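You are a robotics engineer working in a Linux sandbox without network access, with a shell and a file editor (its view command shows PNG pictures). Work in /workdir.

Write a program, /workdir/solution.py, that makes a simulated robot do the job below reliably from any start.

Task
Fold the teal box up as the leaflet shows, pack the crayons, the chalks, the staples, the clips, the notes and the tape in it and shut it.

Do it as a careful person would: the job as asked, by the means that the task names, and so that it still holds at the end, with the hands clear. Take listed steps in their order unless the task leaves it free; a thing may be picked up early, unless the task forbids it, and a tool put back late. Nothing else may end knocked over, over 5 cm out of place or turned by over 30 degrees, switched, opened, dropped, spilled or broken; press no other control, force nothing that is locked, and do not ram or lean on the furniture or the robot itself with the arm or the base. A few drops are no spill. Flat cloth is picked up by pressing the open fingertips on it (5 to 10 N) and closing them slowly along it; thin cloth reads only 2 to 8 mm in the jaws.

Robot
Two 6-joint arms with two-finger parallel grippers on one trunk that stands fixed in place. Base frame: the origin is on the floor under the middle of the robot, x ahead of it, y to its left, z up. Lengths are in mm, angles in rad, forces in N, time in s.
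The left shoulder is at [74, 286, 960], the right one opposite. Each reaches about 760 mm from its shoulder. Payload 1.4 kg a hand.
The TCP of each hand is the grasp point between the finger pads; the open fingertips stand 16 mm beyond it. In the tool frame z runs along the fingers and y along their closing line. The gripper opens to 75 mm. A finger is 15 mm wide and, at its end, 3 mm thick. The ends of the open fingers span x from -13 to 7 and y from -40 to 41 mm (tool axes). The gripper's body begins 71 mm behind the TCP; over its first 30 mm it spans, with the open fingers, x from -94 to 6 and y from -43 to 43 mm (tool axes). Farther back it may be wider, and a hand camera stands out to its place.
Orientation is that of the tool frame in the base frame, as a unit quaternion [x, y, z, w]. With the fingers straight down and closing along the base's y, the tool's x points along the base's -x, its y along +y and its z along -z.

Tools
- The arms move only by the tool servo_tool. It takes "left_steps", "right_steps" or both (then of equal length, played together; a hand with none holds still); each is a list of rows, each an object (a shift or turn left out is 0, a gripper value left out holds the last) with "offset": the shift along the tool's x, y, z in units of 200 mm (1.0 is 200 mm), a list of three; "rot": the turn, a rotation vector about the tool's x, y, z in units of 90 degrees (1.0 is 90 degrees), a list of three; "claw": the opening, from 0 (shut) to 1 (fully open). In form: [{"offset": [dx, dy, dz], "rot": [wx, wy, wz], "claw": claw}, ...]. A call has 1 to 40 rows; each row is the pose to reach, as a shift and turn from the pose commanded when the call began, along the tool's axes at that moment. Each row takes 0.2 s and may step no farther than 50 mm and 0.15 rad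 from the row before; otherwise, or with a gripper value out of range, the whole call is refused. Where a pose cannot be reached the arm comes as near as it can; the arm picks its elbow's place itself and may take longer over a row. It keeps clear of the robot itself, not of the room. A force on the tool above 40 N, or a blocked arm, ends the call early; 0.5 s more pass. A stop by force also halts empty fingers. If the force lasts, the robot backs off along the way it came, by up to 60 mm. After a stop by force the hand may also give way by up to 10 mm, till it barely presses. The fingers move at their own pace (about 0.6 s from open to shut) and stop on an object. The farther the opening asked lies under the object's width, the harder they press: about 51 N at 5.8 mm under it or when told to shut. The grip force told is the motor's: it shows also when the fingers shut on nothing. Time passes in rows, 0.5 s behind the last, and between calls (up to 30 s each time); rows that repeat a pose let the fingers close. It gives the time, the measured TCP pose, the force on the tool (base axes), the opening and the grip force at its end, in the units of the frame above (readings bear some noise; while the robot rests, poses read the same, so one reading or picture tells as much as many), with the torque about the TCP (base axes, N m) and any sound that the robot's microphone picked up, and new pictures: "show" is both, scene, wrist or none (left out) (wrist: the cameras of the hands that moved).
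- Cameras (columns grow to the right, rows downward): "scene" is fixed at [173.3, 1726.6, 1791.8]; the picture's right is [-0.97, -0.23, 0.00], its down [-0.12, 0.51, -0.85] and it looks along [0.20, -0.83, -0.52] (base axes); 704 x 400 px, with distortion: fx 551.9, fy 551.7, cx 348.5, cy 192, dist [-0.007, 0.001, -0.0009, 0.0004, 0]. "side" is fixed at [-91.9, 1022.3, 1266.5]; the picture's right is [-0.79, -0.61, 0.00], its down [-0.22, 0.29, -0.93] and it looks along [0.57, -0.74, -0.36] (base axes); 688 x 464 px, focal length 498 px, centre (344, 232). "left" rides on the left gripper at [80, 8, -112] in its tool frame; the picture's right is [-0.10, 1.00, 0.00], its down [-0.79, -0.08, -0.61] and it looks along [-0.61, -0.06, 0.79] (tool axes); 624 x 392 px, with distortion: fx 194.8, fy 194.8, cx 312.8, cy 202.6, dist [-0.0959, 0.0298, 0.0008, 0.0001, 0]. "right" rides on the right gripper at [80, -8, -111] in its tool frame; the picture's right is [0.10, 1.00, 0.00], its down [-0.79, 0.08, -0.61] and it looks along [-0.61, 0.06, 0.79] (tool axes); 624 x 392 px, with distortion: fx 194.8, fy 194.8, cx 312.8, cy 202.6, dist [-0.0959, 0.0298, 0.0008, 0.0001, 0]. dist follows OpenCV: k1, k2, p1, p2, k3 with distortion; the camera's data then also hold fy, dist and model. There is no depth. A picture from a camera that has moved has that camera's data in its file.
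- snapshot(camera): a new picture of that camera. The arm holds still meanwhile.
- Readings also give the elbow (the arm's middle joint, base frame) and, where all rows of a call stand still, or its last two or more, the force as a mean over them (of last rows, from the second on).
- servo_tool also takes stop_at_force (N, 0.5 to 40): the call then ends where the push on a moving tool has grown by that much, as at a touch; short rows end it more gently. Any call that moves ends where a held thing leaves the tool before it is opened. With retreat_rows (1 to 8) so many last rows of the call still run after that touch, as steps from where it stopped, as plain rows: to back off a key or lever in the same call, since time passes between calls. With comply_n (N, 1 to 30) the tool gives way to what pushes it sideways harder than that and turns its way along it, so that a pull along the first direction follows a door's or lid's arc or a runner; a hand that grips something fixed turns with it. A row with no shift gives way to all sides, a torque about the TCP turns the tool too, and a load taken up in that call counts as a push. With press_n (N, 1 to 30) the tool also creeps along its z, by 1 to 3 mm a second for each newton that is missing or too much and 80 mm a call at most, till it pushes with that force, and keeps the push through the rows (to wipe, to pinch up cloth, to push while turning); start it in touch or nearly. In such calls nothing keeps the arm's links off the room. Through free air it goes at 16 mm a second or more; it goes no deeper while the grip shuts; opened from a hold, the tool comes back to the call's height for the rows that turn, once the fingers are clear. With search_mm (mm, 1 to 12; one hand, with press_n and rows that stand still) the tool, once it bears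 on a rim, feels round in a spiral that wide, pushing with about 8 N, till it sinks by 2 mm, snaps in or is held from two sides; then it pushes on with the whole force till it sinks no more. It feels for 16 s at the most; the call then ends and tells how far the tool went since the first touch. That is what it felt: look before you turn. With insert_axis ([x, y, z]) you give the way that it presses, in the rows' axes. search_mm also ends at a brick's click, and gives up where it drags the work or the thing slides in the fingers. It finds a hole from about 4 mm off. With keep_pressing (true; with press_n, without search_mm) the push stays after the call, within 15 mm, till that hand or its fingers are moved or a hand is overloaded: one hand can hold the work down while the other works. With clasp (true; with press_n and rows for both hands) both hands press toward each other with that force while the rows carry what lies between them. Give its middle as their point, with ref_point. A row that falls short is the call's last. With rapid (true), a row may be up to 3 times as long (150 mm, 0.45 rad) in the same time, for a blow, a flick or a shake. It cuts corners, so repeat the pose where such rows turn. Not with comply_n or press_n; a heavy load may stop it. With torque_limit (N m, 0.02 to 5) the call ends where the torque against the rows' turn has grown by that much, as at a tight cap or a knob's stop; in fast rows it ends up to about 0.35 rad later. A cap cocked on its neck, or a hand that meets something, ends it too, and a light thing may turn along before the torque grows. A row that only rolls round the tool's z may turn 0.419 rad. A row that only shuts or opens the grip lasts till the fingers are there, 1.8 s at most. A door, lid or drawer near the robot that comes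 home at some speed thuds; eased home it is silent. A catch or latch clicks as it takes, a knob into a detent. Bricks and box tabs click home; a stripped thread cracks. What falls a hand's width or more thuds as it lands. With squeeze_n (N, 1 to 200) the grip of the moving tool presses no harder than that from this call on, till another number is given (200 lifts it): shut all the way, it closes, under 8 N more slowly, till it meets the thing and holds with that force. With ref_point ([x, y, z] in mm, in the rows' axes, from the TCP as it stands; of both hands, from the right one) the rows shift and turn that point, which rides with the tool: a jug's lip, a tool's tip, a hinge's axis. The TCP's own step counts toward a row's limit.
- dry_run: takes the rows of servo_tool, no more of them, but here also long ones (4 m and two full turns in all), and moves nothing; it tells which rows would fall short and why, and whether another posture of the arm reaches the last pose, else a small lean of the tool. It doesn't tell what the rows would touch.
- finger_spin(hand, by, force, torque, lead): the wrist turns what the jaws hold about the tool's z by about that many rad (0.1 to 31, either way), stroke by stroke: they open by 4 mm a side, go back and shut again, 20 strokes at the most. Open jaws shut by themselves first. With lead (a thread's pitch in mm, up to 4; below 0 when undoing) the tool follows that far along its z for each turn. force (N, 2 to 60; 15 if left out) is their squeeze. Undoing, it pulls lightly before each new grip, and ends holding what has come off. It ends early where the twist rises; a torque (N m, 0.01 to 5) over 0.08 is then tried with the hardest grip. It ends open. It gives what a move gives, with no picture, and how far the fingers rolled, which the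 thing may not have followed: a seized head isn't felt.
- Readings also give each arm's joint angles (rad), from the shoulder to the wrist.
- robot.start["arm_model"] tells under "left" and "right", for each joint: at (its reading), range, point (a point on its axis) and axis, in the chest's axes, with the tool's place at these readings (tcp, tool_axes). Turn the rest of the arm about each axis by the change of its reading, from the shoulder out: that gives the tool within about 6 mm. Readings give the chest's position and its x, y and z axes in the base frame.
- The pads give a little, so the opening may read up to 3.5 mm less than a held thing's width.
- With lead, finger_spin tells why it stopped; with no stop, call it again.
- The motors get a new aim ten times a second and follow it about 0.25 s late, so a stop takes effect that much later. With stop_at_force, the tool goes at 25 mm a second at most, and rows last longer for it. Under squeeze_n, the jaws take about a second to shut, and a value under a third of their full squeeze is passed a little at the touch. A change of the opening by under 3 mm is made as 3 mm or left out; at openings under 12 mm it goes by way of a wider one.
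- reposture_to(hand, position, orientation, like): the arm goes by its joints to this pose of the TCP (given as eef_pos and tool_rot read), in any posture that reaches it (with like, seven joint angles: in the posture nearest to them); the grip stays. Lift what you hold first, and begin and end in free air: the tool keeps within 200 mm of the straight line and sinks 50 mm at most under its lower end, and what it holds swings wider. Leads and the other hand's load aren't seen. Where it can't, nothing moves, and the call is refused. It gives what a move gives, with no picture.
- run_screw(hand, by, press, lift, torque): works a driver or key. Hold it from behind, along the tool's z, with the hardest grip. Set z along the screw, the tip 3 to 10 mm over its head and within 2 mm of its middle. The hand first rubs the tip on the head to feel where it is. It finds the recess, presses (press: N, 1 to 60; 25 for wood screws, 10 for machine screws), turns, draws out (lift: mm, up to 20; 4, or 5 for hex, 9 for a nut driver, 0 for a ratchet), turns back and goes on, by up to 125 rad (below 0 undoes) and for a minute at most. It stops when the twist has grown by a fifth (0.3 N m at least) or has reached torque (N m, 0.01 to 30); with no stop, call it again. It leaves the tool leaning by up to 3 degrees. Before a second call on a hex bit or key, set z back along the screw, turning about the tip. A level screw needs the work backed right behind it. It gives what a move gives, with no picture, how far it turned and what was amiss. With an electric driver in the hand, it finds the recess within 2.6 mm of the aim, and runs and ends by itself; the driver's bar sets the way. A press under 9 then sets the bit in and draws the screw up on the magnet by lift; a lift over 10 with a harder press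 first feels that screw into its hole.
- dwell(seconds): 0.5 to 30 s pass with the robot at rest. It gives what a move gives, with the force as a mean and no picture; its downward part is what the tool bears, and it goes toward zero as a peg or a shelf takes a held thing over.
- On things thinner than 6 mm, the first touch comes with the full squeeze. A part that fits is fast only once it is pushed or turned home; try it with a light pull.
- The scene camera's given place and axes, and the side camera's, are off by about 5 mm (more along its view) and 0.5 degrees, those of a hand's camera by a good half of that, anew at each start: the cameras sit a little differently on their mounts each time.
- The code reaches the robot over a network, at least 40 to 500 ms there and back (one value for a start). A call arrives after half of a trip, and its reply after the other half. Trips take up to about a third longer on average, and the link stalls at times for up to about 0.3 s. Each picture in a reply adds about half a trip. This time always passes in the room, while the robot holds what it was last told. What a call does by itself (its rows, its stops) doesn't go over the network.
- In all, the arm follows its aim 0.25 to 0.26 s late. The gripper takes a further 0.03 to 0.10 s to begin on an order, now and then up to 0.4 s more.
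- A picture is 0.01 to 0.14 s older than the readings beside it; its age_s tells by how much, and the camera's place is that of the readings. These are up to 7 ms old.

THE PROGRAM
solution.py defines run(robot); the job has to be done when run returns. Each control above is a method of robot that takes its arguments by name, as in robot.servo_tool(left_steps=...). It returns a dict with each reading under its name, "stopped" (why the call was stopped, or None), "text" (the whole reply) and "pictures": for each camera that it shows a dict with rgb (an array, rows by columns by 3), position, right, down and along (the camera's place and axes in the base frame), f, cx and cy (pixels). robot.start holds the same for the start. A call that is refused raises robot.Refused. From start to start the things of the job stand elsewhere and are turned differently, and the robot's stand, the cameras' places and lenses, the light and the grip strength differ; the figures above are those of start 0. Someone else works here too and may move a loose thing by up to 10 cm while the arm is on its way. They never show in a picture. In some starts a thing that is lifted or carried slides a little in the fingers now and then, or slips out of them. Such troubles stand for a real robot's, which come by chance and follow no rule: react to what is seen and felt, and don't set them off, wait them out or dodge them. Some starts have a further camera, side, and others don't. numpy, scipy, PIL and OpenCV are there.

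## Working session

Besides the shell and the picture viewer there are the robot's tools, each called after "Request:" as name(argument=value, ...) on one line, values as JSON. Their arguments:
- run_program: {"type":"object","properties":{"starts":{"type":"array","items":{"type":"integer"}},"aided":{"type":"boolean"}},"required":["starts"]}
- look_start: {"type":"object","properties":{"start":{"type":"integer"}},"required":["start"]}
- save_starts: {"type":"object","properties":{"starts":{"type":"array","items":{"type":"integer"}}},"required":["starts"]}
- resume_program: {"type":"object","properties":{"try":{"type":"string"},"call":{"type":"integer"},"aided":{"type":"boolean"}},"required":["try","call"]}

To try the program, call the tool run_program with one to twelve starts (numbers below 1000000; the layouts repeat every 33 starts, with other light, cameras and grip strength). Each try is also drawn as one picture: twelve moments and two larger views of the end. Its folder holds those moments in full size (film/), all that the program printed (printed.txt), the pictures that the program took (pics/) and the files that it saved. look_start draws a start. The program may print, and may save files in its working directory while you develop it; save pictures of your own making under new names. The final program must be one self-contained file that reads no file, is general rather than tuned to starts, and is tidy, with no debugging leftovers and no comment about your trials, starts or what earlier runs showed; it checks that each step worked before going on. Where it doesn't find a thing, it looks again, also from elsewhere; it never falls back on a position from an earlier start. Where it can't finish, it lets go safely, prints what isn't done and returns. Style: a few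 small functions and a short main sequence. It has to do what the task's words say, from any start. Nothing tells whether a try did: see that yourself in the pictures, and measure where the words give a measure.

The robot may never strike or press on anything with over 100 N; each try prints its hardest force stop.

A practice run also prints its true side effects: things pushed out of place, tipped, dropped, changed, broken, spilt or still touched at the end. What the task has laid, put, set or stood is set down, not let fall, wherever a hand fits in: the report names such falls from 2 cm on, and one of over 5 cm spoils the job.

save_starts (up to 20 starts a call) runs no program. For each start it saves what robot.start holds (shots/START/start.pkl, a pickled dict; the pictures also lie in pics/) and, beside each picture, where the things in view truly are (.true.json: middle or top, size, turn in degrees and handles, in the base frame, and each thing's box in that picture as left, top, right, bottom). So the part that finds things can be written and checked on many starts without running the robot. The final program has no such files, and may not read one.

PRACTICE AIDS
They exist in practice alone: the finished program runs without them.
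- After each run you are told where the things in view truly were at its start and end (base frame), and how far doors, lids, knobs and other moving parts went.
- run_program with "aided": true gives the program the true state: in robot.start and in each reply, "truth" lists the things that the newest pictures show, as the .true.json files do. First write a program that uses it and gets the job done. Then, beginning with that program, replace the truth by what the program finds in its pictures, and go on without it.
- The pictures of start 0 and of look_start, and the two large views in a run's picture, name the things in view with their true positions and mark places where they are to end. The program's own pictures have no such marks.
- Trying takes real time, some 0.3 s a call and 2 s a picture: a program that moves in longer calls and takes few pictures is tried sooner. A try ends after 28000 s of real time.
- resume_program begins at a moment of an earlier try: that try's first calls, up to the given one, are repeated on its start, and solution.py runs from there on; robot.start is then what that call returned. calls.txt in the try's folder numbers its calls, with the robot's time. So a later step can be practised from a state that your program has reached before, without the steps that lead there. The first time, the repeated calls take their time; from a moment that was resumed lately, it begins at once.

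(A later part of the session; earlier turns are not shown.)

```bash
cd /workdir; cat src/i_pack.py src/j_lid.py src/z_dev.py; echo ------; cat solution.py; echo ------; cat dbg.py; echo -----; cat mk.py
```

```text
# ---------------------------------------------------------------- packing

def grips_on(name):
    """Grips across a thing's width, in its frame, with the lowest corner of the fingertips on what it stands on."""
    yaws = range(0, 360, {'tape': 45, 'notes': 90}.get(name, 180))
    hands = np.array([pointing((0, 0, 0), yaw, pitch) for yaw in yaws for pitch in range(-20, 51, 10)])
    tips = hands[:, :3, 2] * [8, 8, 0] - Z * spots_at(hands, FINGERTIPS[:4])[..., 2].min(1)[:, None]
    return np.array([shift(*tip) @ hand for tip, hand in zip(tips, hands)]), np.repeat(yaws, len(hands) // len(yaws))


def pack_ways(job, name):
    """The ways to take a thing from where it lies to its slot: the grip on it and its frame in the box."""
    (grips, yaws), frame, width = grips_on(name), job.things[name], THINGS[name].size[1]
    others = [apply(inv(frame) @ job.things[other], corners_of(other)) for other in job.things if other != name]
    room = clearance(grips, width + 24, np.vstack([*others, -Z * 1e3]))
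    fetching = [strain(np.minimum(arm.room(frame @ grips), arm.room(frame @ shift(0, 0, 60) @ grips)))
                + 3 * intrusion(job, frame @ grips) + 10 * np.maximum(8 - room, 0) + 15 * (1 + grips[:, 2, 2]) for arm in job.arms]
    options = [(grip, shift(*THINGS[name].slot) @ turn(Z, way - yaw)) for way in (90, -90) for grip, yaw in zip(grips, yaws)]
    poses = np.array([[shift(0, 0, height) @ slot @ grip for height in (2, 70)] for grip, slot in options])
    free = clearance(poses, width + 6, job.raised()).min(1)
    return Ways(options, poses, np.tile(fetching, 2) + 10 * np.maximum(4 - free, 0), floor_points([-60, 60]))


def level_of(job, frame):
    return BOARD if on_map(job.clearing, frame[None, :3, 3])[0] == 0 else TABLE


def seek(job, name):
    """Look for a thing all over the table."""
    for _ in range(2):
        frame = locate(survey(job), name, BOARD)
        if frame is not None:
            job.things[name] = frame
            return
    raise Failed(f'the {name} could not be found')


def sight(job, arm, name, grip):
    """Hover over a thing, looking till it stays put; tells whether it is about where it was thought to be."""
    for _ in range(3):
        known = job.things[name]
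        job.travel(arm, known @ shift(0, 0, 60) @ grip, JAWS)
        seen = locate([job.picture(arm)], name, level_of(job, known))
        if seen is None:
            seek(job, name)
            return False
        period = {'tape': 1, 'notes': 90}.get(name, 180)
        twist = (place_of(seen)[2] - place_of(known)[2] + period / 2) % period - period / 2
        job.things[name] = pose(known[:3, :3], seen[:3, 3]) @ turn(Z, twist)
        distance, angle = apart(known, job.things[name])
        if distance > 45 or angle > 20 or distance < 10:
            return distance < 10 and angle <= 20
    return False


def take(job, arm, name, grip):
    """Feel for what the thing stands on with the open fingertips, grip it and lift it; tells whether it is held."""
    width, spot = THINGS[name].size[1], job.things[name] @ grip
    job.move(arm, [Aim(shift(0, 0, 35) @ spot, min(width + 24, JAWS)), Aim(shift(0, 0, 10) @ spot)], step=12, squeeze_n=200)
    job.move(arm, [Aim(shift(0, 0, -7) @ spot, None, -2 * Z)], step=1.5)
    spot = shift(0, 0, (arm.tip() - spot)[2, 3] + 4.5) @ spot
    trace(job, arm, f'touch {(arm.tip() - job.things[name] @ grip)[:3, 3]}')
    job.move(arm, [Aim(spot)] * 2 + [Aim(spot, 0)] * 6, squeeze_n=20)
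    if abs(arm.opening + 1 - width) < 5:
        job.move(arm, [Aim(shift(0, 0, 30) @ spot)], step=8)
    return abs(arm.opening + 1 - width) < 5


def put(job, arm, name, grip, slot):
    """Set the held thing down in its slot; tells whether it was held all the way."""
    width = THINGS[name].size[1]
    hover(job, arm, slot @ grip, None, 70)
    if arm.opening < width - 8:
        return False
    job.move(arm, job.aims([shift(0, 0, 10) @ slot @ grip]), step=10)
    job.move(arm, job.aims([shift(0, 0, -3) @ slot @ grip], down=1.5), step=1.5)
    trace(job, arm, f'set {(job.local(arm) - slot @ grip)[:3, 3]}')
    here = shift(0, 0, (arm.tip() - arm.goal)[2, 3] + 1) @ arm.goal
    job.move(arm, [Aim(here, width + 7)] * 4 + [Aim(shift(0, 0, 70) @ here)], step=10, squeeze_n=200)
    return True


def is_packed(job, arm, name):
    """Whether the thing is seen lying in the box."""
    slot = THINGS[name].slot
    for height, roll in ((90, 0), (130, 50), (130, -50)):
        job.travel(arm, job.frame @ job.from_shoulder(arm, np.add(slot, Z * height), 10, roll), JAWS)
        view = job.picture(arm)
        spots = [apply(inv(job.frame), view.on_plane(patch, TABLE + slot[2] + 18)) for patch in patches(view, name)]
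        if any((abs(spot.mean(0))[:2] < [90, 55]).all() and np.ptp(spot, axis=0).max() > 25 for spot in spots):
            return True
    return False


def pack(job, name):
    """Fetch a thing and set it down in the box."""
    for _ in range(6):
        try:
            steps = [pack_ways(job, thing) for thing in job.things] + [lid_ways(job)]
            arrange(job, steps, 40, len(steps) if len(job.things) == len(THINGS) else 1)
            arm, (grip, slot) = choose(job, pack_ways(job, name))
            if not sight(job, arm, name, grip):
                continue
            if take(job, arm, name, grip):
                put(job, arm, name, shift(0, 0, 2.5) @ grip, slot)
            else:
                job.move(arm, [Aim(None, JAWS)] * 4, squeeze_n=200)
                continue
        except Stopped:
            recover(job)
        if is_packed(job, arm, name):
            del job.things[name]
            return mark(job)
    raise Failed(f'the {name} could not be packed')
# ---------------------------------------------------------------- the lid

AJAR = 68


def on_lid(job, hand, wall, lid, gap):
    """The pose in which the leading finger of a hand turned like this touches the lid's outer face at these angles."""
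    frame = job.panel('lid', {'back wall': wall, 'lid': lid})
    along, normal = frame[:3, 1], frame[:3, 2]
    slope = max(np.arctan2(-hand[:3, 2] @ normal, -hand[:3, 2] @ along) + 0.2, 0)
    tip = apply(frame, [0, 253 - 52 * np.cos(slope), -52 * np.sin(slope)])
    return shift(*tip + hand[:3, 1] * np.sign(hand[1, 1]) * (gap / 2 + 3)) @ hand


def at_upper_tip(point, hand, behind=17):
    """The pose with the upper fingertip at a point, and the gap that leaves the lower one so far behind it."""
    up = hand[:3, 1] * np.sign(hand[2, 1])
    gap = behind / up[1]
    return shift(*point - up * gap / 2) @ hand, gap


def lid_ways(job):
    hands = [turn(Y, tilt) @ pointing((0, 0, 0), -90, 90 - AJAR, roll) for tilt in (-15, 0, 15) for roll in (-90, 90)]
    poses = np.array([[on_lid(job, hand, 25, 0, 0), on_lid(job, hand, 75, 6, 70), on_lid(job, hand, 90, AJAR, 70)] for hand in hands])
    pushers = [at_upper_tip(np.array([0, -62, 50]), pointing((0, 0, 0), 90 + yaw, 68, roll))[0]
               for yaw in (-20, -10, 0, 10, 20) for roll in (-90, 90)]
    return Ways(hands, poses, 60 * abs(poses[:, 0, 0, 2]) ** 2, floor_points([-60, 50]), np.array(pushers))


def lid_aims(job, hand, rows):
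    return [Aim(job.frame @ on_lid(job, turn(X, max(lid - AJAR, 0)) @ hand, wall, lid, gap), gap, job.frame[:3, :3] @ [0, -forward, -down])
            for wall, lid, gap, forward, down in rows]


def front_aims(job, hand, rows, behind=17):
    spots = [at_upper_tip(np.array([0, y, z]), hand, behind) for y, z, _, _ in rows]
    return [Aim(job.frame @ spot, gap, job.frame[:3, :3] @ [0, back, -down]) for (spot, gap), (_, _, back, down) in zip(spots, rows)]


def lower_lid(job):
    ways, start = lid_ways(job), job.angles['back wall']
    arrange(job, [ways])
    arm, hand = choose(job, ways)
    rising = [(start - 6, 0, 0, 0, 0), (start + 10, 1, 0, 0.5, -0.5), (60, 4, 35, 2, -0.3), (75, 6, 70, 3, 0.5), (88, 8, 70, 3.6, 1.5),
              (90, 15, 70, 4.5, 2.5), (90, 26, 70, 3.4, 2.8), (90, 40, 70, 2.4, 3), (90, 55, 70, 1.6, 3.4), (90, AJAR, 70, 1.2, 3.6), (90, AJAR, 70, 3, 10)]
    pusher = job.other(arm)
    stop = best_hold(job, arm, lid_aims(job, hand, rising), job.frame @ ways.held, job.raised(
        ['front wall', 'wall top', 'inner wall'], {'back wall': 90, 'lid': 55}))
    jaws = pose(stop[:3, :3])
    park(job, arm)
    spot, gap = at_upper_tip(np.array([0, -71, 48]), turn(X, -10) @ jaws, 8)
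    hover(job, pusher, spot, gap)
    press(job, pusher, spot)
    job.move(pusher, [Aim(None, None, job.frame[:3, :3] @ [0, 6, -15])], step=3)
    job.travel(arm, lid_aims(job, hand, rising)[0].pose @ shift(0, 0, -60), 0)
    job.move(arm, lid_aims(job, hand, rising[:-1]), step=12)
    trace(job, arm, f'half {(arm.tip() - arm.goal)[:3, 3] @ job.frame[:3, :3]}')
    job.move(arm, lid_aims(job, hand, rising[-1:]), step=6)
    trace(job, arm, f'iron {(arm.tip() - arm.goal)[:3, 3] @ job.frame[:3, :3]} {job.local(arm)[:3, 2].round(3) * 57}')
    job.move(pusher, job.aims([spot, shift(0, -8, 5) @ spot, shift(0, -40, 8) @ spot]) + front_aims(job, jaws, [(-112, 105, 0, 0)]), step=15)
    trace(job, pusher, 'gone')
    job.lid = arm.name, hand, jaws
def trace(*args):
    pass


def mark(*args):
    pass
------
import sys; sys.path.insert(0,'/workdir')
from dbg import *
def run(robot):
    job=begin(robot,('082_start15',730)); rb=job.robot
    W=getattr(job,job.lid[0]); H=job.other(W); hand,jaws=job.lid[1:]
    def both(row,lid,fw,down):
        job.play({H:H.line(front_aims(job,jaws,row),3),W:W.line(lid_aims(job,hand,[(90,lid,70,fw,down)]),3)})
        trace(job,H,f'{np.round(row[-1])} {(H.tip()-H.goal)[:3,3]@job.frame[:3,:3]} W {(W.tip()-W.goal)[:3,3]@job.frame[:3,:3]} {W.force@job.frame[:3,:3]}')
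    job.move(H,front_aims(job,jaws,[(-86,92,0,0),(-77,79,0,0)]),step=10)
    both([(-71,75,3,1),(-66,72,6,1),(-60,72,8,0),(-58,73,12,0)],AJAR,10,12)
    both([(-58,62,12,0)],75,10,18)
    both([(-58,53,12,0)],82,10,22)
    both([(-62,53,3,0),(-75,55,0,0)],82,4,22)
    job.move(H,front_aims(job,jaws,[(-110,65,0,0),(-120,130,0,0)]),step=15)
    mark(job)
    for lid in (88,94):
        job.move(W,lid_aims(job,hand,[(90,lid,70,3,24)]),step=3); trace(job,H,f'home {W.force@job.frame[:3,:3]}')
    job.move(W,lid_aims(job,hand,[(90,90,70,0,0)])); job.move(W,[Aim(shift(0,0,8)@W.goal),Aim(shift(0,0,100)@W.goal)]); trace(job,H,'off')
    for i in range(3): rb.dwell(seconds=25); trace(job,H,'wait')
    job.angles.update({'back wall':90,'lid':90,'tuck':90}); look(job,W,{'lid':(30,92)}); mark(job)
------
from sol import *
import sol
np.set_printoptions(precision=1,suppress=True,linewidth=200)
def overlay(v,frame,angles,sc=1.5,text=''):
    im=np.ascontiguousarray(cv2.resize(np.clip(v.rgb*1.5*(.7+.3*v.clear[...,None]),0,255).astype(np.uint8),None,fx=sc,fy=sc,interpolation=cv2.INTER_CUBIC)[:,:,::-1])
    for u in visible_rim(v,inv(v.pose)@frame@panel_frames(angles))[2]: cv2.circle(im,tuple(np.int32(((u+.5)*sc-.5)*8)),8,(0,0,255),-1,cv2.LINE_AA,3)
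    cv2.putText(im,text,(5,20),0,.7,(0,255,255),2); return im
import pickle,time,sys
class Proxy:
    """counts calls, keeps truth"""
    def __init__(s,rb,n=0,T=None): s.rb=rb; s.start=rb.start; s.Refused=rb.Refused; s.n=n; s.T=T or {}; s.fresh={}; s.note(rb.start)
    def note(s,r):
        s.r=r
        if r.get('truth'): s.fresh={t['name'].replace('teal box ',''):t for t in r['truth']}; s.T.update(s.fresh)
    def __getattr__(s,f):
        def call(**k):
            r=getattr(s.rb,f)(**k); s.n+=1; s.note(r)
            ex=[l for l in r['text'].split('\n') if l and not l.startswith(('left_','right_','chest','time_s','left joints','right joints','stops so far'))]
            if f=='servo_tool' and (ex or r['stopped']): print('  !',s.n,[e[:150] for e in ex])
            return r
        return call
    def ang(s):
        b=s.fresh.get('teal box'); sh=lambda k:''.join(w[0] for w in k.split()) if ' ' in k else k
        return ' '.join(f"{sh(k)}:{t['now']:.0f}" for k,t in s.fresh.items() if abs(t.get('now',0))>=1)+(f" box {b['centre'][0]:.0f},{b['centre'][1]:.0f},{b['centre'][2]:.0f} {b['yaw']:.0f} t{b['tilt']:.0f}" if b else '')
Job.__getstate__=lambda s:{k:v for k,v in s.__dict__.items() if k!='robot'}
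SH=lambda k:''.join(w[0] for w in k.split()) if ' ' in k else k
_fit=sol.fit_box; LAST={}
def fit_box_(*a,**k):
    r=_fit(*a,**k); LAST[id(r[0])]=r; return r
sol.fit_box=fit_box_
_measure=sol.measure
def measure_(job,arm,view,*a,**k):
    before=job.frame; LAST.clear(); ok=_measure(job,arm,view,*a,**k); rb=job.robot; r=LAST.get(id(job.frame)) or list(LAST.values())[-1]
    p=arm.tip()[:3,3]; d=apply(job.frame@inv(before),p)-p
    if VERB[0] or not ok: print(f"{rb.n} see{arm.name[0]} {'ok' if ok else 'BAD'} {r[3]:.2f}/{np.divide(*Coverage(view,r[0]).mismatch(r[1])):.2f} d{d}",*[f'{SH(k)}:{v:.0f}' for k,v in r[1].items() if abs(v)>2],'|',rb.ang())
    cv2.imwrite(f'k_{rb.n:03d}_{arm.name}.jpg',overlay(view,r[0],r[1],1,f'{rb.n} see')); pickle.dump((view.pose,np.packbits(view.clear),before,r,dict(rb.T),arm.tip()),open(f'm_{rb.n:03d}.pkl','wb'))
    return ok
sol.measure=measure=measure_; VERB=[1]
def keep(rb,cam,tag):
    r=rb.snapshot(camera=cam); im=np.ascontiguousarray(np.clip(r['pictures'][cam]['rgb'][:,:,::-1]*1.5,0,255).astype(np.uint8)); cv2.putText(im,f'{rb.n} {tag}',(5,20),0,.7,(0,255,255),2); cv2.imwrite(f'k_{rb.n:03d}_{cam}.jpg',im)
def trace(job,arm,tag,cam=None):
    if job is None: return print('  ',tag)
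    rb=job.robot
    if tag.startswith(('choose','arrange')): return print('  ',arm.name,tag)
    if TRACE[0]: keep(rb,cam or arm.name,tag)
    print(rb.n,tag,arm.name[0],job.local(arm)[:3,3],'F',arm.force@job.frame[:3,:3],'o',arm.opening,rb.ang() if TRACE[0] else '')
sol.trace=trace; TRACE=[1]
def mark(job,tag=''):
    rb=job.robot; pickle.dump((job,rb.n,rb.T),open(f'st_{rb.n}.pkl','wb')); print(f'== {rb.n} {tag}')
sol.mark=mark
def begin(robot,src=None):
    if not src: return Job(Proxy(robot))
    job,n,T=pickle.load(open(f'/workdir/runs/{src[0]}/st_{src[1]}.pkl','rb')); job.robot=Proxy(robot,n,T)
    if getattr(job,'airspace',None) is None: stub_map(job,283,(545,-195,40),(700,330))
    job.__dict__.setdefault('things',{}); job.__dict__.setdefault('packed',[])
    if type(robot).__name__=='Mock': robot.sync(job)
    return job

def lag(job,arm,tag=''):
    arm.note(job.robot.dwell(seconds=0.5)); a,b=arm.tip(),arm.tip(arm.joints); print(job.robot.n,'lag',tag,arm.name,(a-b)[:3,3],np.degrees(rotvec(a[:3,:3]@b[:3,:3].T)))

def stub_map(job,edge,board,leaf):
    g=np.dstack([*np.mgrid[:250,:350]*4+MAP_CORNER[:,None,None],np.zeros((250,350))])
    q=apply(inv(on_table(*board)),g); bad=(abs(q[...,0])<105)&(abs(q[...,1])<130)|(g[...,0]>leaf[0])&(g[...,1]>leaf[1])
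    job.edge=edge; job.clearing=cv2.distanceTransform(np.uint8(~bad),cv2.DIST_L2,5)*4
    job.airspace=cv2.distanceTransform(np.uint8(~((g[...,0]>leaf[0])&(g[...,1]>leaf[1]))),cv2.DIST_L2,5)*4
-----
import glob
open('/workdir/sol.py','w').write('\n\n'.join(open(f).read() for f in sorted(glob.glob('/workdir/src/[a-z]_*.py'))))
```

```bash
cd /workdir; cat src_old/g_tray.py; echo; echo ------; cat runs/062*/solution.py; echo -----; cat runs/062*/printed.txt; echo ----; cat runs/061*/solution.py; cat runs/061*/printed.txt; echo; cat mock.py
```

```text
# ---------------------------------------------------------------- two-handed folds

BALLS = np.array([(0, 0, -8, 9), (-12, 0, -35, 22), (-30, 0, -70, 42), (-10, 0, -115, 52), (-60, 0, -115, 52),
                  (80, 0, -130, 38), (-44, 0, -185, 48), (-44, 0, -250, 52)], float)


def balls_at(poses):
    """The middles of the balls that stand for a hand, in each of the poses."""
    return np.swapaxes(poses[..., :3, :3] @ BALLS[:, :3].T + poses[..., :3, 3:], -1, -2)


def hold(job, arm, other, aims, rows, force=14, columns=(-60, -30, 0, 30, 60)):
    """Press the box's floor down with shut fingers, well away from the other hand in its aims."""
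    wanted = [job.frame @ job.from_shoulder(arm, np.array([x, y, CARD]), 0) @ turn(X, tilt) @ turn(Y, -pitch) @ turn(Z, roll)
              for x in columns for y in rows for tilt in (-20, 0, 20) for pitch in (10, 25, 40)
              for roll in (-45, 0, 45)]
    both = np.array([arm.strained(Aim(spot, 0, -force * Z)) for spot in wanted if arm.solve(spot)[1] > -0.6])
    theirs = balls_at(np.array([other.strained(aim) for aim in aims]))
    between = norm(balls_at(both)[:, None, :, :, None] - theirs[:, :, None], axis=-1)
    hands = (between - BALLS[:, 3, None] - BALLS[:, 3]).min((1, 2, 3, 4))
    poses = both[:, 0]
    walls = clearance(poses, 0, job.raised())
    room = arm.solve(both)[1].min(1)
    score = np.minimum(hands, 30) + 4 * np.minimum(walls - 10, 0) + 60 * np.minimum(room, 0.2) + 20 * -poses[:, 2, 2]
    best = score.argmax()
    spot = poses[best]
    print('  hold', (inv(job.frame) @ spot)[:3, 3], spot[:3, 2].round(2), hands[best].round(), walls[best].round(), room[best].round(2))
    job.travel(arm, shift(0, 0, 90) @ spot, 0)
    job.move(arm, [Aim(shift(0, 0, 10) @ spot)])
    job.move(arm, [Aim(spot), Aim(spot, None, -force * Z)], step=4, squeeze_n=200)


def lift_off(job, arm):
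    job.move(arm, [Aim(), Aim(shift(0, 0, 8) @ arm.goal), Aim(shift(0, 0, 100) @ arm.goal)])


def ear_sweep(job, arm, name, end):
    """The aims by which shut fingertips behind an ear sweep it round to this angle."""
    side, outward = PANELS[name][:2]
    across, start, sweeps = PANELS[side][1], job.angles[name], []
    down = unit(0.4 * Z - across)
    for fin in (outward, -outward):
        behind = pose(np.array([fin, np.cross(down, fin), down]).T, across * 120 + outward * 115 - Z * 3)
        aims, strain = [], 0
        for angle in np.linspace(start - 22, end, 15):
            frame = job.frame @ panel_frames({**job.angles, name: angle})[NAMES.index(name)]
            spot = arm.tip(arm.nearest(frame @ behind))
            aims.append(Aim(spot, 0, frame[:3, 2] * np.clip((angle - start) / 10, 0, 1.5)))
            strain += apart(spot, frame @ behind)[1]
        sweeps.append((strain, aims))
    return min(sweeps, key=lambda sweep: sweep[0])[1]


def fold_ear(job, arm, holder, end, most, wanted):
    """Fold the ear at one end in with the hand on its side, while the other hand holds the floor."""
    name = f'{arm.name} {end} ear'
    for _ in range(4):
        park(job, holder)
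        hover(job, arm, inv(job.frame) @ ear_sweep(job, arm, name, most)[0].pose, 0, 70)
        sweep = ear_sweep(job, arm, name, most)
        hold(job, holder, arm, sweep, (10, 30, 50) if end == 'front' else (-30, -10, 10))
        job.move(arm, sweep, step=15)
        trace(job, arm, 'ear')
        back = [Aim(aim.pose) for aim in sweep[:5:-1]]
        job.move(arm, back + [Aim(shift(0, 0, 70) @ back[-1].pose)])
        lift_off(job, holder)
        park(job, holder)
        look(job, arm, [{name: angle} for angle in range(0, 91, 22)])
        mark(job)
        if job.angles[name] >= wanted:
            return
    raise Failed(f'the {name} would not fold')


PITCH = [20]


def front_push(job, along, flip, wall, top, fold, lean, gap, inward, upward):
    """The aim with the inner fingertip behind the front flap's end, at these angles of its three creases."""
    angles = {**dict.fromkeys(NAMES, 0), 'front wall': wall, 'wall top': top, 'inner wall': fold}
    edge = apply(panel_frames(angles)[NAMES.index('inner wall')], [along, -169, 0])
    cos, sin = cos_sin(max(wall + top + fold, 100 - lean))
    tip = edge + 11 * np.array([0, cos, -sin]) - Y * 3 * (wall + top + fold < 190)
    tip[2] = max(tip[2], 0)
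    hand = pointing(tip, 90, lean, 90 * flip) @ turn(Y, -PITCH[0] * flip) @ shift(0, -flip * gap / 2, 0)
    return Aim(job.frame @ hand, gap, job.frame[:3, :3] @ [0, inward, upward])


def raise_wall(job, arm, holder, along, flip):
    """Catch the front flap's edge on a finger's pad and lift the front wall."""
    def aim(wall, give, back, inward, upward):
        edge = apply(panel(job, 'inner wall', **{'front wall': wall, 'wall top': give, 'inner wall': give}), [along, -172, 0])
        tip = np.maximum(edge - [0, back, 8], [-np.inf, -np.inf, 0])
        hand = pointing(tip, 90, 14, 90 * flip) @ turn(Y, 12) @ shift(5, flip * 15, 0)
        return Aim(job.frame @ hand, 30, job.frame[:3, :3] @ [0, inward, upward])

    def path():
        return [aim(*row) for row in ((0, 0, 10, 0, 0), (0, 0, 10, 0, -2), (0, 0, 0, 9, -1.5), (13, 7, 0, 9, 5),
                                      (30, 6, 0, 7, 2), (42, 6, 0, 5, 1), (54, 6, 0, 5, 0))]

    park(job, holder)
    hover(job, arm, inv(job.frame) @ path()[0].pose, 30, 70)
    aims = path()
    hold(job, holder, arm, aims, (-20, 0), 22, (20, 40))
    job.move(arm, [Aim(shift(0, 0, 8) @ aims[0].pose)])
    job.move(arm, aims[:2], step=1.5)
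    for part, tag in ((aims[2:3], 'touch'), (aims[3:4], 'lift'), (aims[4:6], 'half'), (aims[6:], 'up')):
        brace = Aim(None, None, -22 * Z - 0.3 * job.frame[:3, 1] * (part[-1].push @ job.frame[:3, 1]))
        assert job.play({arm: arm.line(part, 3 if tag == 'touch' else 6), holder: holder.line([brace], 6)}, squeeze_n=200)
        trace(job, arm, tag)
    back = [aim(wall, 0, back, 0, 0) for wall, back in ((54, 0), (38, 0), (22, 15))]
    job.play({arm: arm.line(back + [Aim(shift(0, 0, 50) @ back[-1].pose)], 12), holder: holder.line([Aim(None, None, -12 * Z)], 6)})
    lift_off(job, holder)
    park(job, holder)


def lock_wall(job, arm, holder, along, flip):
    """Roll the front flap over the ears with one finger and squeeze its tabs home against the other."""
    def path():
        wall, top = job.angles['front wall'], job.angles['wall top']
        rows = [(wall, top, 0, 10, 55, -2, 0), (70, top + 5, 4, 10, 55, 4, -1), (90, max(top, 15) + 5, 9, 8, 55, 8, -6), (91, 45, 9, 8, 55, 6, -9),
                (91, 65, 9, 5, 55, 3, -10), (91, 88, 10, 0, 55, 0, -12),
                (91, 90, 25, 0, 44, -1, -16), (91, 85, 50, 0, 30, 0, -14), (91, 80, 80, 0, 14, 0, -10), (90, 90, 90, 0, 9, 0, -5)]
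        return [front_push(job, along, flip, *row) for row in rows]

    park(job, holder)
    hover(job, arm, inv(job.frame) @ path()[0].pose, 55, 40)
    aims = path()
    hold(job, holder, arm, aims, (30, 55))
    for part, tag in ((aims[:3], 'up'), (aims[3:4], 'bend'), (aims[4:5], 'top'), (aims[5:6], 'level'), (aims[6:7], 'break'), (aims[7:8], 'down'),
                      (aims[8:] + [aims[-1]._replace(gap=0)] * 4, 'shut')):
        assert job.move(arm, part, step=5, squeeze_n=200)
        trace(job, arm, tag)
    job.move(arm, [Aim(None, 40), Aim(None, 40), Aim(shift(0, 0, 90) @ arm.goal)])
    lift_off(job, holder)
    park(job, holder)

------
import sys; sys.path.insert(0,'/workdir')
from dbg import *
def run(robot):
    job=begin(robot,('055_start15',265)); arm=job.left; rb=job.robot
    job.angles.update({'wall top':70,'inner wall':108})
    def at(z,pitch=20,y=-68): return pointing([-10,y,z],90,0,90)@turn(Y,-20)@turn(Y,20-pitch,np.array([0,0,-15.]))
    hover(job,arm,at(16),34,60)
    job.move(arm,job.aims([at(60),at(16)]),step=8)
    def say(tag):
        trace(job,arm,tag); print('   ',[rb.fresh[k]['now'] for k in ('front wall','wall top','inner wall') if k in rb.fresh])
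    job.move(arm,job.aims([at(16)]*6,0,0),squeeze_n=24); say(f'sq 24')
    job.move(arm,job.aims([at(16)]*2,0,20)); say(f'down 20')
    for p in (32,8,32,8,20):
        job.move(arm,job.aims([at(16,p)],0,20),step=10); say(f'rock {p}')
    job.move(arm,job.aims([at(16)]*2,0,0)+job.aims([at(16)]*4,60,0),squeeze_n=200); say('open')
    job.move(arm,job.aims([at(90)]))
    mark(job)
-----
268 seel ok 0.74/0.01 d[-0.4  0.3 -0.2] fw:90 wt:70 iw:108 rs:92 rfe:90 rbe:-47 ls:89 lfe:90 lbe:-43 | wt:70 iw:108 fw:90 ls:90 rs:90 lbe:-42 rbe:-45 box 479,137,741 -88 t0
271 sq 24 l [-10.5 -70.7  13. ] F [-0.  -0.5  0.2] o 8.7 iw:109 fw:90 wt:71 lfe:90 ls:90 rs:90 lbe:-42 box 478,137,742 -89 t0
    [90.0, 70.7, 109.4]
273 down 20 l [-12.3 -73.8   9.8] F [ 0.8 -0.2 18.4] o 9.0 iw:106 fw:90 wt:74 lfe:90 ls:90 rs:90 lbe:-42 box 478,137,742 -89 t0
    [89.8, 74.2, 106.1]
275 rock 32 l [-11.2 -73.6   9. ] F [ 3.3  2.6 14.1] o 9.0 fw:90 iw:104 wt:76 lfe:90 ls:90 rs:90 lbe:-42 box 478,137,742 -89 t0
    [89.7, 76.4, 104.0]
277 rock 8 l [-13.1 -73.7   7.2] F [-1.7 -1.1 15.8] o 9.0 fw:90 iw:102 wt:78 lfe:90 ls:90 rs:90 lbe:-42 box 478,137,741 -89 t0
    [90.0, 78.3, 102.2]
279 rock 32 l [-13.1 -74.1   6.1] F [ 3.4  2.7 12.3] o 9.0 fw:90 iw:101 wt:79 lfe:90 ls:90 rs:90 lbe:-42 box 477,137,742 -89 t0
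    [89.6, 79.0, 101.4]
281 rock 8 l [-14.1 -75.    5.1] F [-1.1 -0.7 14.4] o 9.0 fw:90 iw:101 wt:80 lfe:90 ls:90 rs:90 lbe:-42 box 477,137,741 -89 t0
    [90.0, 79.8, 100.7]
  ! 282 ['heard: click, click']
283 rock 20 l [-16.1 -74.8   4.7] F [ 2.6  0.5 13.6] o 9.3 fw:90 iw:101 wt:80 lfe:90 ls:90 rs:90 lbe:-42 box 477,137,741 -89 t0
    [89.7, 79.8, 100.6]
285 open l [-12.1 -70.8  12.7] F [ 0.6  1.4 -2. ] o 59.5 fw:90 iw:100 wt:79 lfe:90 ls:90 rs:90 lbe:-42 box 477,136,741 -89 t0
    [89.5, 79.4, 99.5]
== 286 
----
import sys; sys.path.insert(0,'/workdir')
from dbg import *
def run(robot):
    job=begin(robot,('059_start15',290)); arm=job.left; rb=job.robot
    job.angles.update({'wall top':74,'inner wall':104})
    def at(z,y=-66): return pointing([0,y,z],90,4,0)
    print(arm.solve(job.frame@at(50)))
    job.angles['front wall']=90; job.travel(arm,job.frame@at(95),60)
    job.move(arm,job.aims([at(60)]))
    def say(tag):
        trace(job,arm,tag); print('   ',[rb.fresh[k]['now'] for k in ('front wall','wall top','inner wall') if k in rb.fresh])
    for f in (3,8,14,20,26,30):
        job.move(arm,job.aims([at(50)],60,f),step=4,squeeze_n=200); say(f'press {f}')
    job.move(arm,job.aims([at(50),at(110)]))
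    mark(job)
(array([0.4, 0.7, 1.6, 0.7, 1.6, 0.4]), np.float64(0.793746722455463))
  ! 293 ['heard: click, click']
294 press 3 l [ -1.9 -68.2  50.6] F [-0.3  1.   5.1] o 59.5 wt:81 iw:98 fw:90 ls:90 rs:90 lbe:-42 rbe:-45 box 482,137,741 -88 t0
    [89.5, 80.6, 98.4]
296 press 8 l [ -1.4 -69.   48.9] F [-1.9 -0.  11.8] o 59.5 wt:81 iw:98 fw:90 ls:90 rs:90 lbe:-42 rbe:-45 box 482,137,741 -88 t0
    [89.5, 80.6, 98.4]
298 press 14 l [ -2.  -69.2  48.2] F [-1.4 -0.5 15.2] o 59.5 wt:82 iw:96 fw:89 ls:90 rs:90 lbe:-42 rbe:-45 box 482,137,741 -88 t0
    [89.4, 82.5, 96.5]
300 press 20 l [ -1.5 -70.   46.1] F [-2.3  0.6 21.3] o 59.5 wt:86 iw:93 fw:89 ls:90 rs:90 lbe:-42 rbe:-45 box 482,137,742 -88 t0
    [89.4, 85.9, 93.2]
302 press 26 l [ -1.5 -71.2  45.1] F [-2.8 -0.1 25.7] o 59.5 wt:86 iw:93 fw:89 ls:90 rs:90 lbe:-42 rbe:-45 box 482,137,742 -88 t0
    [89.4, 86.2, 92.9]
304 press 30 l [ -2.7 -73.6  41.6] F [-1.4  1.5 28.6] o 59.5 wt:86 iw:93 fw:89 ls:90 rs:90 lbe:-42 rbe:-45 box 482,137,742 -88 t0
    [89.4, 86.3, 92.8]
== 305 

"""kinematic stand-in for smoke tests"""
from dbg import *
import dv,copy
class Mock:
    class Refused(Exception): pass
    def __init__(s,n,state=None):
        s.start=pickle.load(open(f'/workdir/shots/{n}/start.pkl','rb')); s.A={h:Arm(s.start,h) for h in ('left','right')}
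        b=dv.truth(n)['teal box']; s.B=on_table(*b['centre'][:2],b['yaw']); s.ang={k:0 for k in NAMES}; s.start['truth']=list(dv.truth(n).values()); s.rows=0; s.rays=None
    def reply(s,pics={}):
        r={'text':'','stopped':None,'pictures':pics}
        for h,a in s.A.items():
            r.update({h+'_joint angles':np.insert(a.read,2,0),h+'_opening':a.opening,h+'_wrist_force':[0,0,0],h+'_torque':[0,0,0],h+'_gripper_force':0,h+'_eef_pos':a.command[:3,3],h+'_tool_rot':Rotation.from_matrix(a.command[:3,:3]).as_quat()})
        return r
    def servo_tool(s,left_steps=None,right_steps=None,**k):
        for h,R in (('left',left_steps),('right',right_steps)):
            if not R: continue
            a=s.A[h]; assert len(R)<=40; P=a.command; s.rows+=len(R)
            for r in R:
                T=a.command@pose(rot(np.array(r['rot'])*np.pi/2),np.array(r['offset'])*200); d,g=apart(P,T); assert d<=50 and g<=8.59,(d,g); assert 0<=r['claw']<=1; P=T; q=a.solve((P@shift(0,0,16))[None])[0][0]; a.read=np.clip(a.read,q-STICTION,q+STICTION)
            a.command=P; a.opening=max(R[-1]['claw']*75,getattr(s,'width',2.5))
        return s.reply()
    def sync(s,job):
        s.job=job; s.B=job.frame; s.ang=dict(job.angles); s.A={a.name:copy.deepcopy(a) for a in job.arms}
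    def reposture_to(s,**k): return s.reply()
    def dwell(s,seconds): return s.reply()
    def snapshot(s,camera):
        p=dict(s.start['pictures'][camera])
        if camera in s.A:
            a=s.A[camera]; T=a.tip()@a.mount; p.update(position=T[:3,3],right=T[:3,0],down=T[:3,1],along=T[:3,2])
        v=View(p); H,W=v.teal.shape; px=np.mgrid[:H:2,:W:2].reshape(2,-1).T[:,::-1]
        d,t=cast(inv(v.pose)@s.B@panel_frames(s.ang),v.rays(px)); im=np.where(t[:,None],[25,85,85],np.where(d[:,None]<1e8,[60,45,30],110)).reshape(H//2,W//2,3)
        p['rgb']=cv2.resize(im.astype(np.uint8),(W,H),interpolation=cv2.INTER_NEAREST); return {'text':'','stopped':None,'pictures':{camera:p}}
def oracle(job,arm,view,spans={},tilt=1):
    for k,sp in spans.items():
        a=job.angles[k]; job.angles[k]=78 if 'ear' in k else 45 if k in('back wall','lid') else 32 if k=='front wall' else 22 if a<8 else 72 if a<55 else 92
        if 'side' in k and job.angles[k]>80:
            for e in ('front','back'): job.angles[k.split()[0]+f' {e} ear']=-44
    return True
def fast():
    import dbg
    sol.measure=dbg.measure=oracle; TRACE[0]=0; sol.Rig.picture=lambda s,a:None; sol.mark=dbg.mark=lambda *a:None
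    sol.is_packed=lambda *a:True; sol.sight=lambda j,a,n,g:[j.travel(a,j.things[n]@shift(0,0,60)@g,75),setattr(j.robot.rb,'width',THINGS[n].size[1]-1)]; put=sol.put; sol.put=lambda j,*a:[put(j,*a),setattr(j.robot.rb,'width',2.5)]
if __name__=='__main__':
    fast()
    import solution,os; os.makedirs('/tmp/m',exist_ok=True); os.chdir('/tmp/m'); m=Mock(int(sys.argv[1])); solution.run(m); print('rows',m.rows)
```

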